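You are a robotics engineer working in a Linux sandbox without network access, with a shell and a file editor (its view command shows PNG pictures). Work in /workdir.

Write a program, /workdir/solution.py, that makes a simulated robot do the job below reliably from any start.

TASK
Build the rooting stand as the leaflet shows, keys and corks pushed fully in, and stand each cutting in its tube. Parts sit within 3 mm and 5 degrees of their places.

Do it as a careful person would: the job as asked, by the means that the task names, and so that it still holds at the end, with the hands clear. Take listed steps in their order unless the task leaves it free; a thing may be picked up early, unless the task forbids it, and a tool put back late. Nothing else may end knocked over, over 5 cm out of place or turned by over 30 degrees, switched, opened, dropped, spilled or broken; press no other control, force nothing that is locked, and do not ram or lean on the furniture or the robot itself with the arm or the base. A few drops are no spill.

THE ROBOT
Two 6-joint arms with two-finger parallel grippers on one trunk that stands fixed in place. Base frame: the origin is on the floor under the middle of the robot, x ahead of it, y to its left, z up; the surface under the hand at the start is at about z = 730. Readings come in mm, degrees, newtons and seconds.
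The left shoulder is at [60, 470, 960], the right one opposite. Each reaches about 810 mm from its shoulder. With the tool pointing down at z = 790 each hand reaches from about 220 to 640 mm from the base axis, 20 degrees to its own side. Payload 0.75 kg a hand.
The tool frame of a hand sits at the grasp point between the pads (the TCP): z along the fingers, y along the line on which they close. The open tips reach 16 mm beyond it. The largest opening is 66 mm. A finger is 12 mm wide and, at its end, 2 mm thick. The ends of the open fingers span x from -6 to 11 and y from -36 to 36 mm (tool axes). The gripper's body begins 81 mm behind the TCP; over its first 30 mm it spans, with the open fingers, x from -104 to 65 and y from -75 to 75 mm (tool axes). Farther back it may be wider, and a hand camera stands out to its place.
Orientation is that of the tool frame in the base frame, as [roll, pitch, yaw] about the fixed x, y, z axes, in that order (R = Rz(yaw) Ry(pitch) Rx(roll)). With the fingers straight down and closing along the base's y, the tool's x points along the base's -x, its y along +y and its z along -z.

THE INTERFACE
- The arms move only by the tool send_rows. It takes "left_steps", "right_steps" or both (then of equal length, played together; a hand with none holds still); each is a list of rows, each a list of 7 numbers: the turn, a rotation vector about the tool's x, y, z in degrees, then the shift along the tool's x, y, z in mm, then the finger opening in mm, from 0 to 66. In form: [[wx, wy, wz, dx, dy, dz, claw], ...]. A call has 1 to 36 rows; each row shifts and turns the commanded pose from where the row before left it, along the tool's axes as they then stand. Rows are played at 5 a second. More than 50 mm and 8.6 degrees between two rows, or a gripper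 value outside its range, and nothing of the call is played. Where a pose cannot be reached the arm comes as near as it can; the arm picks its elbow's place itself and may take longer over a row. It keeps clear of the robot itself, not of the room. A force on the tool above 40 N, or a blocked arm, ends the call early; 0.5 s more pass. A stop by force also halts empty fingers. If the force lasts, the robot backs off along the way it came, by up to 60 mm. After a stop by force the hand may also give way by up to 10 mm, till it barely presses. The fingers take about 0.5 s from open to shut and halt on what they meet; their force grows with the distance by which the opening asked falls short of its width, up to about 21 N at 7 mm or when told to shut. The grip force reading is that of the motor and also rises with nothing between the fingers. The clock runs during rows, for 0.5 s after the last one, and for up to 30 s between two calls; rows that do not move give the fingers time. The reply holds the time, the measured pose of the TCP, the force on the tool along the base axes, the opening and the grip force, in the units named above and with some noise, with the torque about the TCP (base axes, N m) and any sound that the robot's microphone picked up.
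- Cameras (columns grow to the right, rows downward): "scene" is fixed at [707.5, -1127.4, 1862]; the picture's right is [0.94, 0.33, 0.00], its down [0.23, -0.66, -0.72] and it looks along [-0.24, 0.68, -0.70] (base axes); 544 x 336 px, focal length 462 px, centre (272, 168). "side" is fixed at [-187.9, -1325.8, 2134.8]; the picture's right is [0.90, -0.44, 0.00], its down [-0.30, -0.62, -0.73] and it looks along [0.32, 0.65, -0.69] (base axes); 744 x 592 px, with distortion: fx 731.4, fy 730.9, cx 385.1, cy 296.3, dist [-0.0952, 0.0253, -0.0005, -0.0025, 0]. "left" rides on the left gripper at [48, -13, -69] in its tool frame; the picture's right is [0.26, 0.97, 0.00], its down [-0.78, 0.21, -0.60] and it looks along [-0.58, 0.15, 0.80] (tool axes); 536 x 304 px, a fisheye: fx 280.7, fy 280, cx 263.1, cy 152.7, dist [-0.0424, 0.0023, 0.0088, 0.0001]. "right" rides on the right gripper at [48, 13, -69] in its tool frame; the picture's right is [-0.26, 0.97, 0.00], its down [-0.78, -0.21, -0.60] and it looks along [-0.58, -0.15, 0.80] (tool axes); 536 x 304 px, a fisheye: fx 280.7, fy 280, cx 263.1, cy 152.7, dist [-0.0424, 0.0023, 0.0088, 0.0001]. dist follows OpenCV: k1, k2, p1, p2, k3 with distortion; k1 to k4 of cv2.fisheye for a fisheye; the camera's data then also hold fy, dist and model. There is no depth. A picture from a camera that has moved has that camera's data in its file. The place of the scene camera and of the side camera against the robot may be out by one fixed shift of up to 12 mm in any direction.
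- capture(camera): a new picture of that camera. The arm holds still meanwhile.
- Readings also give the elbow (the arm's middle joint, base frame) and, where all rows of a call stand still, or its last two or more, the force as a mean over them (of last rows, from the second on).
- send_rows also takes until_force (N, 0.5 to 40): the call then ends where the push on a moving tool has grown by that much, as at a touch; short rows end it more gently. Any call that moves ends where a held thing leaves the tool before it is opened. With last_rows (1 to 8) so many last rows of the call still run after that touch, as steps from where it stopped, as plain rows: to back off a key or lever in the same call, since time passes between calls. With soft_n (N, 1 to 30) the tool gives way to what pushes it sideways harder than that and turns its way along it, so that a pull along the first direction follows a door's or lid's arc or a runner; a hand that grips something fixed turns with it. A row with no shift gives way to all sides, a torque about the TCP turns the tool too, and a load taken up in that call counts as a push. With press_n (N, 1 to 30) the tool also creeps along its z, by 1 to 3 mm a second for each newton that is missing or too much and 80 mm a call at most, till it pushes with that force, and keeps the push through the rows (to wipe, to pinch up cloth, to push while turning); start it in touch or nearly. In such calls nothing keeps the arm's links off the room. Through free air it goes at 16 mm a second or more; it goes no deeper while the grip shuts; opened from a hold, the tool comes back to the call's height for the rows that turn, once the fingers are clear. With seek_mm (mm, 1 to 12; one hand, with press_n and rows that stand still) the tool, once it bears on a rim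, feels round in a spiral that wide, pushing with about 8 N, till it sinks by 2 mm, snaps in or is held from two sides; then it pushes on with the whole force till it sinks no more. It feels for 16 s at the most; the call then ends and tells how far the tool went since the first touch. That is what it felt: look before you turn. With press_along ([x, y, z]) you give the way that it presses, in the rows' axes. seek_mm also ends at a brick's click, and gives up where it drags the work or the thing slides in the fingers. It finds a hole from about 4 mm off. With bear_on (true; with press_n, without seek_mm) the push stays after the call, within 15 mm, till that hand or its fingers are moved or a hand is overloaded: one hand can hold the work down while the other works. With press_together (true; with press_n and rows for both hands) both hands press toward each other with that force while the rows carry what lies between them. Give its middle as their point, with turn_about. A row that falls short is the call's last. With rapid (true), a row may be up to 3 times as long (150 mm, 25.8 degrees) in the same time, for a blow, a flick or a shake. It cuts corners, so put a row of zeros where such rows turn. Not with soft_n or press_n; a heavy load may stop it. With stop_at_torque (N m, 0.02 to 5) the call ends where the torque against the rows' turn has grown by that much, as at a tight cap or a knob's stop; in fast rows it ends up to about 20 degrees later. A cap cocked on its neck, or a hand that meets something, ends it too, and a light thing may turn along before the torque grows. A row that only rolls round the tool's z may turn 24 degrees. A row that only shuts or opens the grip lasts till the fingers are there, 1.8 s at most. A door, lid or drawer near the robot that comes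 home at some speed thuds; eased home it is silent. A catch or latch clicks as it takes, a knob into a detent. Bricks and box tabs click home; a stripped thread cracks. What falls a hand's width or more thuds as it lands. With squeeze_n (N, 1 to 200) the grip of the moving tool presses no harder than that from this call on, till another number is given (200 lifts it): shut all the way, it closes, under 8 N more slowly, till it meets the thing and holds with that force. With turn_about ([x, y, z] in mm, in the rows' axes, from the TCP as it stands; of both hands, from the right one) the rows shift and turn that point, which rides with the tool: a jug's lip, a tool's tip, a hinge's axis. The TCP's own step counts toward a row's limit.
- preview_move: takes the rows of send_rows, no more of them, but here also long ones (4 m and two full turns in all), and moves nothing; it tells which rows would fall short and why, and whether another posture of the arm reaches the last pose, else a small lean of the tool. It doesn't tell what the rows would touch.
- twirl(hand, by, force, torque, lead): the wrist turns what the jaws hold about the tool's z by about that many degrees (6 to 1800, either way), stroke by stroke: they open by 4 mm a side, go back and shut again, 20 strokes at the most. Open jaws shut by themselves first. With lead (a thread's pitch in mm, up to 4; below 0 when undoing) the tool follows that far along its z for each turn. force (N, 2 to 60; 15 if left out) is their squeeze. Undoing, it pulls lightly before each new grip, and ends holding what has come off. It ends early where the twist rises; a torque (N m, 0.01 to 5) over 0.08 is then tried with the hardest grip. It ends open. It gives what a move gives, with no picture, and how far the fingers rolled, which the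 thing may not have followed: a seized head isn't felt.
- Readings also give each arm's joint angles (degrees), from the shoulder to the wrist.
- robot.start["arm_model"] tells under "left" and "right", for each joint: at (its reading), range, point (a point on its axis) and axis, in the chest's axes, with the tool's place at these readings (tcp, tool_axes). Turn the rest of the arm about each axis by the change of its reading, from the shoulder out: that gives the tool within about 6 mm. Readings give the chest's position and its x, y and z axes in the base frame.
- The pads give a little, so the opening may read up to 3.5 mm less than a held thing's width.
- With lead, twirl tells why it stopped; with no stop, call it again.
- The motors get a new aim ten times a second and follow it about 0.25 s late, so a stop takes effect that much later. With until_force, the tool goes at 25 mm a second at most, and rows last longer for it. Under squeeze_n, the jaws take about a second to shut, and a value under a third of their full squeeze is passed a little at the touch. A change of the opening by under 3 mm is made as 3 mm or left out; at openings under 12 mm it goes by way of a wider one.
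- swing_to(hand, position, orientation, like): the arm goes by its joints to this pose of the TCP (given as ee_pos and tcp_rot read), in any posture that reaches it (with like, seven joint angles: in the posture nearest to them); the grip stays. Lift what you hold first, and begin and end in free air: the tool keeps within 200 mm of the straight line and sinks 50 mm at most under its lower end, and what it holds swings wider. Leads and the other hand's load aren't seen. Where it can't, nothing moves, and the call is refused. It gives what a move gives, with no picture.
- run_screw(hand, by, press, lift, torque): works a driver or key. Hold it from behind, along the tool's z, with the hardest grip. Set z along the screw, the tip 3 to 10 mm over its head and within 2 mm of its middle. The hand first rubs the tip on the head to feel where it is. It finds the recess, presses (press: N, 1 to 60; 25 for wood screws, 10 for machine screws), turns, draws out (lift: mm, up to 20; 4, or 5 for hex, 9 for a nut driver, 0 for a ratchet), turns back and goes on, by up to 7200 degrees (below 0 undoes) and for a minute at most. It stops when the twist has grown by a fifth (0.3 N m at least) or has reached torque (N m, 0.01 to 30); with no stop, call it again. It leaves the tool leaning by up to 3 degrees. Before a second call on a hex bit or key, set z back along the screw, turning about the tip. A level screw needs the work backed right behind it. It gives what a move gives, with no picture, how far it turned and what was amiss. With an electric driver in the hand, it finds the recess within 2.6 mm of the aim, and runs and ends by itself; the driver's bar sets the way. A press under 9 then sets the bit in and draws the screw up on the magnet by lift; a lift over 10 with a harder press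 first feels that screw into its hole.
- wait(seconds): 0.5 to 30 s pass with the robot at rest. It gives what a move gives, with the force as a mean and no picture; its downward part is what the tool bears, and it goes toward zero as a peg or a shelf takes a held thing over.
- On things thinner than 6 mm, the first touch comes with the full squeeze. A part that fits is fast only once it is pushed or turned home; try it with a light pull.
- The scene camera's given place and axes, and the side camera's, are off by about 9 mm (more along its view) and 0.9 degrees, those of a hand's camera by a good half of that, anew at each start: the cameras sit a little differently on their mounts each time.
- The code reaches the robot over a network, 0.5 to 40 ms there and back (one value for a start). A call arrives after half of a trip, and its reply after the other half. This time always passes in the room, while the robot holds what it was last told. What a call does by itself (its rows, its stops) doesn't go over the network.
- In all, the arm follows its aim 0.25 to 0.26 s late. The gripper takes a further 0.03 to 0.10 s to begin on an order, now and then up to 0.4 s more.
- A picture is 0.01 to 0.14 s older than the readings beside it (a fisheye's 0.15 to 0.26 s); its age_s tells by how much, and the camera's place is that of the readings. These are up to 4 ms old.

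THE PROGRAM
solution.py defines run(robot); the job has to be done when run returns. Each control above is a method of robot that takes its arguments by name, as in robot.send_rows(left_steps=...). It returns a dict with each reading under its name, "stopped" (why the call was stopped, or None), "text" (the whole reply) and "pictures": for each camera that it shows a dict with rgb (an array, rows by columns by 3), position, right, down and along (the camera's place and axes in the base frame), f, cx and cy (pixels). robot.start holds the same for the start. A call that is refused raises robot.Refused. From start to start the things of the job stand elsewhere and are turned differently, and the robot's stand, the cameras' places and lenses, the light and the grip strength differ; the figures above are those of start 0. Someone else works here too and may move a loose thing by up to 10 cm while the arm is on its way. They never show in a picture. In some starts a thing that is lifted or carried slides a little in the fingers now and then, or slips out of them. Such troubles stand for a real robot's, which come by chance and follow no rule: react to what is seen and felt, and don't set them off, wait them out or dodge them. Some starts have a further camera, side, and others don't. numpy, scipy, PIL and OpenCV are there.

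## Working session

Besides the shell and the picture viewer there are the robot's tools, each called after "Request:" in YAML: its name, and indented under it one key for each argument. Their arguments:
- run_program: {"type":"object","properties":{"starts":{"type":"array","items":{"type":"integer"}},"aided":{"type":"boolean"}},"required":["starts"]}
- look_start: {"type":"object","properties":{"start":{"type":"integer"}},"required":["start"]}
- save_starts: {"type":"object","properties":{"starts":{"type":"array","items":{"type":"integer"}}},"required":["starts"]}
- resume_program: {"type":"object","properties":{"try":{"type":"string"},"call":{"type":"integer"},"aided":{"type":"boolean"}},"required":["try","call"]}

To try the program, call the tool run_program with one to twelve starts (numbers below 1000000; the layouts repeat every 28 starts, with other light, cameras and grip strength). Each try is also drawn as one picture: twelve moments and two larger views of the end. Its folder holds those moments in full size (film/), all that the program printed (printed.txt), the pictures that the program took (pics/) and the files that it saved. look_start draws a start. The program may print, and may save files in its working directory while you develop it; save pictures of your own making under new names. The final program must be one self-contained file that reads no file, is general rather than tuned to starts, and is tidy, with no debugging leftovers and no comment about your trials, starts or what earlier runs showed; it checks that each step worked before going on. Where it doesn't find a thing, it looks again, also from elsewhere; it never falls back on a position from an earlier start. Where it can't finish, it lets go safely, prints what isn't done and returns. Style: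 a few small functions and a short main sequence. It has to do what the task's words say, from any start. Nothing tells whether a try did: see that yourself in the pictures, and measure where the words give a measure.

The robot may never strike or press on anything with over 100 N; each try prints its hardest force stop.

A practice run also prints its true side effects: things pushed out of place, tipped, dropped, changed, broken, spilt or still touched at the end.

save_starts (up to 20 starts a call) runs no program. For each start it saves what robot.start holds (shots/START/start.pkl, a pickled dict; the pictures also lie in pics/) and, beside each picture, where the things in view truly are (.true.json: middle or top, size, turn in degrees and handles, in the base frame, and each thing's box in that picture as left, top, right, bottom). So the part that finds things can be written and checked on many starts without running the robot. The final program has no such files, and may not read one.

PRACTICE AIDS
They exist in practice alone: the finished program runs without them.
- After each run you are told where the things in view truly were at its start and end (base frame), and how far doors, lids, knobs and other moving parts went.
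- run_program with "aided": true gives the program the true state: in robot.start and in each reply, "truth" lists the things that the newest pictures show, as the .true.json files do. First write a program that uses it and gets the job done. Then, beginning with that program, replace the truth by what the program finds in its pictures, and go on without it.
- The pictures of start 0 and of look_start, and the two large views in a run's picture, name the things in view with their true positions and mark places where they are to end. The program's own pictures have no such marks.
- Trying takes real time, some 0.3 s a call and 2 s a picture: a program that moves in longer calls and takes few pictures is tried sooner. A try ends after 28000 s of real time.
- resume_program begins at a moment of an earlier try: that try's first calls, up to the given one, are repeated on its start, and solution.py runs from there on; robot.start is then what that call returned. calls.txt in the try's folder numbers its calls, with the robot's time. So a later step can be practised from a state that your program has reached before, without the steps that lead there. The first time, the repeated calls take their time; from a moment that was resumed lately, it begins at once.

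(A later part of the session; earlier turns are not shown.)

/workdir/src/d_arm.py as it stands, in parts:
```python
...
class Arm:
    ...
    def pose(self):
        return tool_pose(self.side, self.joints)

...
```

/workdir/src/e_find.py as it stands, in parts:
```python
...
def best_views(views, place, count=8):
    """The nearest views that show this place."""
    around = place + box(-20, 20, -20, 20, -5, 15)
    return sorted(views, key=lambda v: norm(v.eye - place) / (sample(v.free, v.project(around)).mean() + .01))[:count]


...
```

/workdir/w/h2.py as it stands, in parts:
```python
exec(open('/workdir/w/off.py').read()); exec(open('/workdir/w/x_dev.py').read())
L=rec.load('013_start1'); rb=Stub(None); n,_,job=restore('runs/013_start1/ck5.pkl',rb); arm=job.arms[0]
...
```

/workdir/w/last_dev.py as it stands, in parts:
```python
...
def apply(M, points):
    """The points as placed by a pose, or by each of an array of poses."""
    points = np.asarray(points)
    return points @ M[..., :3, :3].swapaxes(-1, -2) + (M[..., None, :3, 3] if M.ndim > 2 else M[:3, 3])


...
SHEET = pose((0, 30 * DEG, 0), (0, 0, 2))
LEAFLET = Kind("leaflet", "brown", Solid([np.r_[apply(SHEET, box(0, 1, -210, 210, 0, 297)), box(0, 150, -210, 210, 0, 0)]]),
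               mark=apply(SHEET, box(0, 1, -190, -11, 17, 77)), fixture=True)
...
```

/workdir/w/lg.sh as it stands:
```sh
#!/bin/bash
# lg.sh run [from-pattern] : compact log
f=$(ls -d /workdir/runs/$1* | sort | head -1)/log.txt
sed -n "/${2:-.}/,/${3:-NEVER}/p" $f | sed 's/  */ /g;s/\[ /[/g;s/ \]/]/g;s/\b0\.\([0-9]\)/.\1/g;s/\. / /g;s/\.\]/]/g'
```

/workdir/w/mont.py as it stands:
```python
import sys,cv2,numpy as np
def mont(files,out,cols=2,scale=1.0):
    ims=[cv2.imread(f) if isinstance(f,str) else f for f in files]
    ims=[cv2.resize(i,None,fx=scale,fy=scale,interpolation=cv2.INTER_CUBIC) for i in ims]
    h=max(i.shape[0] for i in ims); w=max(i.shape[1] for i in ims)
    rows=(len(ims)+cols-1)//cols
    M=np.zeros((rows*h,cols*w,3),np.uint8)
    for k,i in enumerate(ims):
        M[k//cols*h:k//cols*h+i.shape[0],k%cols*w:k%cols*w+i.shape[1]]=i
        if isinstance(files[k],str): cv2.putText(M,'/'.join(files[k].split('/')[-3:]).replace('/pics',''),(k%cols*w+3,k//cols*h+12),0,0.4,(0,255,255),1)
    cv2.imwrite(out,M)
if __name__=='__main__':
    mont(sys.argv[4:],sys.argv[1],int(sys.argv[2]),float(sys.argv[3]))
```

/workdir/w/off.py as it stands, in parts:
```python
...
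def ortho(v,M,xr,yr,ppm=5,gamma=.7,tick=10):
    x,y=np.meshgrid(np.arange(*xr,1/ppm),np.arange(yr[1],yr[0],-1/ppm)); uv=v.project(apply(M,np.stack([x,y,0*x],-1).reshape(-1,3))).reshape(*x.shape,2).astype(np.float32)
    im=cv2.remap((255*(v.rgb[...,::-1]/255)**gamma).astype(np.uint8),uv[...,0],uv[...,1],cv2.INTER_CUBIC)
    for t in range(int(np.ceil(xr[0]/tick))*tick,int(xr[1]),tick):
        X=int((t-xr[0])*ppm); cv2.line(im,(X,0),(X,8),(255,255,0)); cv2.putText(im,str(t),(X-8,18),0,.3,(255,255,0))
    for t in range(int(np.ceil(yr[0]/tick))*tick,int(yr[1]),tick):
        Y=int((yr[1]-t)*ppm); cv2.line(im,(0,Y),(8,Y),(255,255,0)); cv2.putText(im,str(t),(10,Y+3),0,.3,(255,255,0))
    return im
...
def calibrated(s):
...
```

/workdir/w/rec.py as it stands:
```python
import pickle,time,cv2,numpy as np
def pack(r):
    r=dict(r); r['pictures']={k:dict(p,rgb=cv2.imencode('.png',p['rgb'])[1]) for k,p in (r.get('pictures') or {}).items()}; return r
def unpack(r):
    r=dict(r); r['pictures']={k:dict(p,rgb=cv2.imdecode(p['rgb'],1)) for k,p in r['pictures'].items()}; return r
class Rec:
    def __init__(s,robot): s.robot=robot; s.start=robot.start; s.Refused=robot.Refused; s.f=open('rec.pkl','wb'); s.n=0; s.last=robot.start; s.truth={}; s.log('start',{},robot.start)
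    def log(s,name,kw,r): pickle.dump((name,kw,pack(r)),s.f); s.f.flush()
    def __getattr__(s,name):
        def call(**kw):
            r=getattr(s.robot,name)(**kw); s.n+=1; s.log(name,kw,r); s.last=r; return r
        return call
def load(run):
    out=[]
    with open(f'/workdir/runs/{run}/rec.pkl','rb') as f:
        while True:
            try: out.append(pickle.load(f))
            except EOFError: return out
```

```bash
cd /workdir
w/lg.sh 013_start26 "\[402\]" "\[430\]" | cut -c1-100 | awk 'NR%2==1'; w/lg.sh 013_start26 "\[452\]" "\[491\]" | cut -c1-100; cat w/p3.py w/p4.py
```

```text
[402] sight [53.4 1.5 96.9] z[-.1 -.3] h-149.8 m0.80 hand [-11.9 -2.2 96] base (346,16,-1)t0h31 .60 
[404] line [-.2 -.4 .9 -.2 -.1 -.1] F [10.4 -12.5 -1.7] 
[406] line [.2 -.7 -1.4 0 0 .2] F [-3.6 3.8 .7] 
[408] line [-.7 .7 -.5 .1 0 -.1] F [-3 3.4 .5] 
[410] line [-.4 .6 .9 .1 0 -.2] F [1.7 -1.7 3] 
[412] line [-.6 1.1 -.9 .5 .3 -.3] F [-4.2 4.9 1.6] 
[414] line [-1 .5 .5 .1 .2 -0] F [1.2 -2.1 3.3] 
[416] line [-.6 .6 -1.5 .2 .2 -.2] F [1.2 -2.3 2.1] 
[418] line [.1 .3 2.8 -.2 -.2 -0] F [-5.5 7.5 1.6] 
[420] line [-.5 1 -.5 -0 -.1 .2] F [1.8 -2.3 2.3] 
[422] line [-.6 1 -.9 -.2 -0 .1] F [2.1 -2.1 3.5] 
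[424] line [-1 1.3 .3 -0 .1 -.1] F [2.7 -1.3 2.8] 
[426] line [.1 -.2 1.3 -.1 -.1 0] F [-6.2 7.1 2.2] 
[428] line [-.1 .6 .3 -0 -.1 -.2] F [-8.5 8.2 .5] 
[430] grip 45.6 45.3 
[452] sight [1.1 -4.3 94.7] z[.6 .8] h59.7 m0.74 hand [3.6 .1 97.2] base (345,18,-1)t0h30 .64 TRUE t
[453] line [-2.2 .8 -1 -.2 -0 .2] F [12.2 20.2 1] 
[454] line [.9 .1 4 .3 -.1 0] F [-7 -11.9 -3.2] 
[455] line [0 -.1 -1.2 -.1 -0 .1] F [-2.5 -3.9 .6] 
[456] line [-.5 -.1 4.3 0 .1 -.1] F [-.9 -1.6 -1.8] 
[457] line [.7 .4 2 0 -.2 -.1] F [-1.8 -2.1 1.9] 
[458] line [0 .4 2.7 0 .1 -.1] F [1.8 4.8 -2.7] 
[459] line [.5 .2 1.3 0 -.1 -.1] F [6.2 10.8 -1.6] 
[460] line [.4 1.4 3.7 .3 -.1 -.1] F [5.9 8.6 1.2] 
[462] line [-.4 -1.2 -2.2 -.1 .1 -0] F [9.1 14.8 -.5] 
[463] line [-1.5 -2.6 -7.8 -.4 .3 -0] F [6.1 9.7 1.8] 
[464] line [.4 .2 1.9 .4 -.3 -.1] F [-.2 -.1 2.5] 
[465] line [-.2 .1 2.2 .3 -.1 -.1] F [-4.2 -8.5 -1] 
[466] line [.2 -.2 3.5 .2 -.2 -.1] F [-4.7 -8.9 -.1] 
[468] line [.1 .9 -1.7 -.1 .1 -.2] F [11 20.5 -.7] 
[469] line [.5 .9 2.1 .1 -0 -.2] F [9.9 18 1.9] 
[470] line [.4 .8 3.9 .2 -0 .1] F [5.3 10.9 .7] 
[472] line [.3 .8 2.4 0 -.1 -.2] F [9.7 17.7 2.6] 
[473] line [-.5 -.6 -2.1 -.2 .2 -.2] F [3.3 4.5 -3.4] 
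[474] line [.4 .2 .6 -.1 -.1 .2] F [.4 1.8 2.9] 
[475] line [.4 .2 2.5 0 -.1 -0] F [-3 -5.3 .2] 
[476] line [.1 .5 -.3 0 .1 -.1] F [2.6 2.7 3.3] 
[477] line [-.6 -0 -.1 0 .1 -.1] F [6.2 10.4 .3] 
[478] line [-.2 -.7 -0 0 -.2 -0] F [2.3 4.3 3] 
[479] line [.7 1.5 1.9 .1 -.2 -0] F [-2.1 -3 1] 
[480] line [.3 1.5 3.5 0 -.1 -0] F [4.4 8.8 .2] 
[482] sight [11.8 15 18.7] z[-8.9 -12.2] h60.0 m0.72 hand [-15 -2.5 102.3] base (346,18,-0)t0h30 .63
[483] line [-12.1 -20.9 -.8 .7 -0 -.1] F [-1.8 -3.4 .5] 
[484] line [-13 -22.6 -.2 -0 .1 -.2] F [-.5 -.2 .9] 
[485] line [-12.9 -23 -3.3 -.1 -.2 -0] F [2.2 4.9 .9] 
[486] line [-13.7 -25.4 -4.9 .2 -0 -0] F [8.5 17.7 -3.4] 
[487] line [-17.3 -32.5 8.2 1.2 -.5 -.4] F [4.5 7.8 -1.8] 
[489] line [-19.9 -36.4 8.4 1.3 -.6 -.9] F [-7.2 -12.5 -3.4] 
[491] sight [-6.5 -8.2 36] z[-2.2 .5] h58.7 m0.73 hand [-14.5 -5.7 102.6] base (333,-7,-0)t0h31 .58 
exec(open('/workdir/w/p1.py').read().split("if __name__")[0])
A=[type('A',(),dict(side=s))() for s in SHOULDERS]
def desc(k,M):
    ax=M[:3,0 if k is KEY else 2]; m=apply(M,k.middle)
    return f"({m[0]:.0f},{m[1]:.0f})t{np.arccos(np.clip(M[2,2],-1,1))/DEG:.0f}h{np.arctan2(ax[1],ax[0])/DEG:.0f}"
for s in map(int,sys.argv[1:]):
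    parts=scene(s); edge=[p for p in parts if p.kind is GAP][0].pose[0,3]; t0=time.time(); ym=(parts[3].middle[1]+parts[4].middle[1])/2
    base=parts[0]; out=[]; done=[]; small=[p for p in parts if p.kind in(KEY,TUBE,CORK)]
    def inway(B):
        D=min((inv(base.pose)@B@S for S in BASE.symmetries),key=lambda D:norm(rotvec(D)))
        gh=[Part(BASE,base.pose@pose(rotvec(D)*t,D[:3,3]*t)) for t in np.linspace(0,1,8)]
        return [p for p in small if part_room(p.kind,p.pose[None],[])>-99 and (min(g.kind.solid.distance(apply(inv(g.pose),p.middle))-p.kind.size/2*0 for g in gh)<25 or BASE.solid.distance(apply(inv(B),p.middle))<45)],gh
    B=shift(max(345,edge+100),np.clip(20,ym-32,ym+32),TABLE)@turn(z=30*DEG)
    for p in parts:
        if p.kind in CUTTINGS: p.put(shift(*p.pose[:3,3])@turn(z=-30*DEG))
    S=steps(); way,gh=inway(B)
    for p in way:
        k=p.kind; obs=[q for q in parts if q is not p]; G,w=[x[1:] for x in S if x[0] is k][0]
        m=stopover(A,k,reachings(A,k,p.pose,obs),reachings(A,k,B@G,[],[B[:3,:3]@w]),free_spots(k,obs+gh,edge),obs)
        out.append(f"CLR {k.name[:4]}{desc(k,p.pose)}>{desc(k,m.end) if m.arm else ''}:{m.comfort*99:.0f}")
        if m.arm: p.put(m.end)
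    base.put(B)
    for k,G,w in S:
        c=[p for p in parts if p.kind is k and p not in done]
        if not c: continue
        put=reachings(A,k,B@G,parts,[B[:3,:3]@w]); tk=[reachings(A,k,p.pose,[q for q in parts if q is not p]) for p in c]
        ms=[best_move(k,t,put) for t in tk]; i=np.argmax([m.comfort for m in ms]); p=c[i]; m=ms[i]; obs=[q for q in parts if q is not p]
        for _ in range(3):
            if m.comfort>.06: break
            m2=stopover(A,k,tk[i],put,free_spots(k,obs,edge),obs)
            out.append(f"{k.name[:4]}{desc(k,p.pose)}:{m.comfort*99:.0f}>{desc(k,m2.end) if m2.arm else ''}:{m2.comfort*999:.0f}")
            if not m2.arm: break
            p.put(m2.end); tk[i]=reachings(A,k,p.pose,obs); m=best_move(k,tk[i],put)
        p.put(B@G); done.append(p)
    print(s,f'ym{ym:.0f} y{B[1,3]:.0f}',' '.join(out),round(time.time()-t0))
exec(open('/workdir/w/p3.py').read().split("for s in map")[0])
def why(s,k,xy):
    parts=scene(s); p=min([p for p in parts if p.kind is k],key=lambda p:norm(p.middle[:2]-xy)); obs=[q for q in parts if q is not p and q.kind is not BASE]+[p]
    tools,w,op,rk=grasps(k); n=len(tools)//len(PINCHES[k]); print(s,k.name,p.middle.round(),'leaflet',[q.pose[:2,3].round() for q in parts if q.kind is LEAFLET])
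    for side in SHOULDERS:
      for j in range(len(PINCHES[k])):
        P=((p.pose@k.symmetries)[:,None]@tools[j*n:(j+1)*n]).reshape(-1,4,4); O=np.tile(op[j*n:(j+1)*n],len(k.symmetries))
        ease=joint_room(side,np.array([P,P@shift(z=-35),shift(z=45)@P])).min(0); ok=(ease>0)&(P[:,2,2]<.1)
        if not ok.any(): print(' ',side,j,'unreach',ease.max().round()); continue
        P,O,ease=P[ok],O[ok],ease[ok]; r=hand_room(P,O,obs); i=r.argmax()
        print(' ',side,j,ok.sum(),'room %.1f ease %.0f lean %.0f'%(r[i],ease[i],np.arccos(-P[i,2,2])/DEG),'tab %.1f'%hand_room(P[i:i+1],O[i:i+1],[])[0],[(q.kind.name[:6],round(hand_room(P[i:i+1],O[i:i+1],[q])[0],1)) for q in obs if hand_room(P[i:i+1],O[i:i+1],[q])[0]<hand_room(P[i:i+1],O[i:i+1],[])[0]-.01])
why(6,TUBE,(653,-64)); why(18,TUBE,(704,-147)); why(13,TUBE,(667,-73)); why(4,CORK,(680,-131)); why(12,CORK,(684,-336)); why(8,KEY,(305,113))
```

```bash
cd /workdir; cat > w/h3.py <<'E'
exec(open('/workdir/w/off.py').read())
for s in map(int,sys.argv[1:]):
    arms,views,truth,parts=calibrated(s); lf=[p for p in parts if p.kind is LEAFLET][0]
    M=lf.pose@SHEET@pose(np.array([[0,0,-1],[-1,0,0],[0,1,0.]]))
    c=apply(M,[100,47,0]); v=best_views(views,c,1)[0]
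    im=ortho(v,M,(0,200),(5,90),1.1,tick=1000); cv2.putText(im,str(s),(2,12),0,.4,(0,0,255)); cv2.imwrite(f'/workdir/w/lf_{s}.png',im)
E
cat w/par.sh; w/par.sh w/h3.py $(seq 0 27); python3 - <<'E'
import cv2,numpy as np
ims=[cv2.imread(f'/workdir/w/lf_{s}.png') for s in range(28)]
cv2.imwrite('/workdir/w/a.png',np.vstack([np.hstack(ims[i:i+4]) for i in range(0,28,4)]))
E
rm w/lf_*.png
```

```text
#!/bin/bash
# par.sh script starts...
export OMP_NUM_THREADS=1 OPENBLAS_NUM_THREADS=1
f=$1; shift; a=("$@"); n=$(( (${#a[@]}+1)/2 ))
python3 $f ${a[@]:0:$n} > /workdir/w/o1.txt 2>&1 &
python3 $f ${a[@]:$n} > /workdir/w/o2.txt 2>&1; wait
cat /workdir/w/o1.txt /workdir/w/o2.txt | sed 's/np.float64//g;s/array//g;s/  */ /g;s/\b0\.\([0-9]\)/.\1/g'
```

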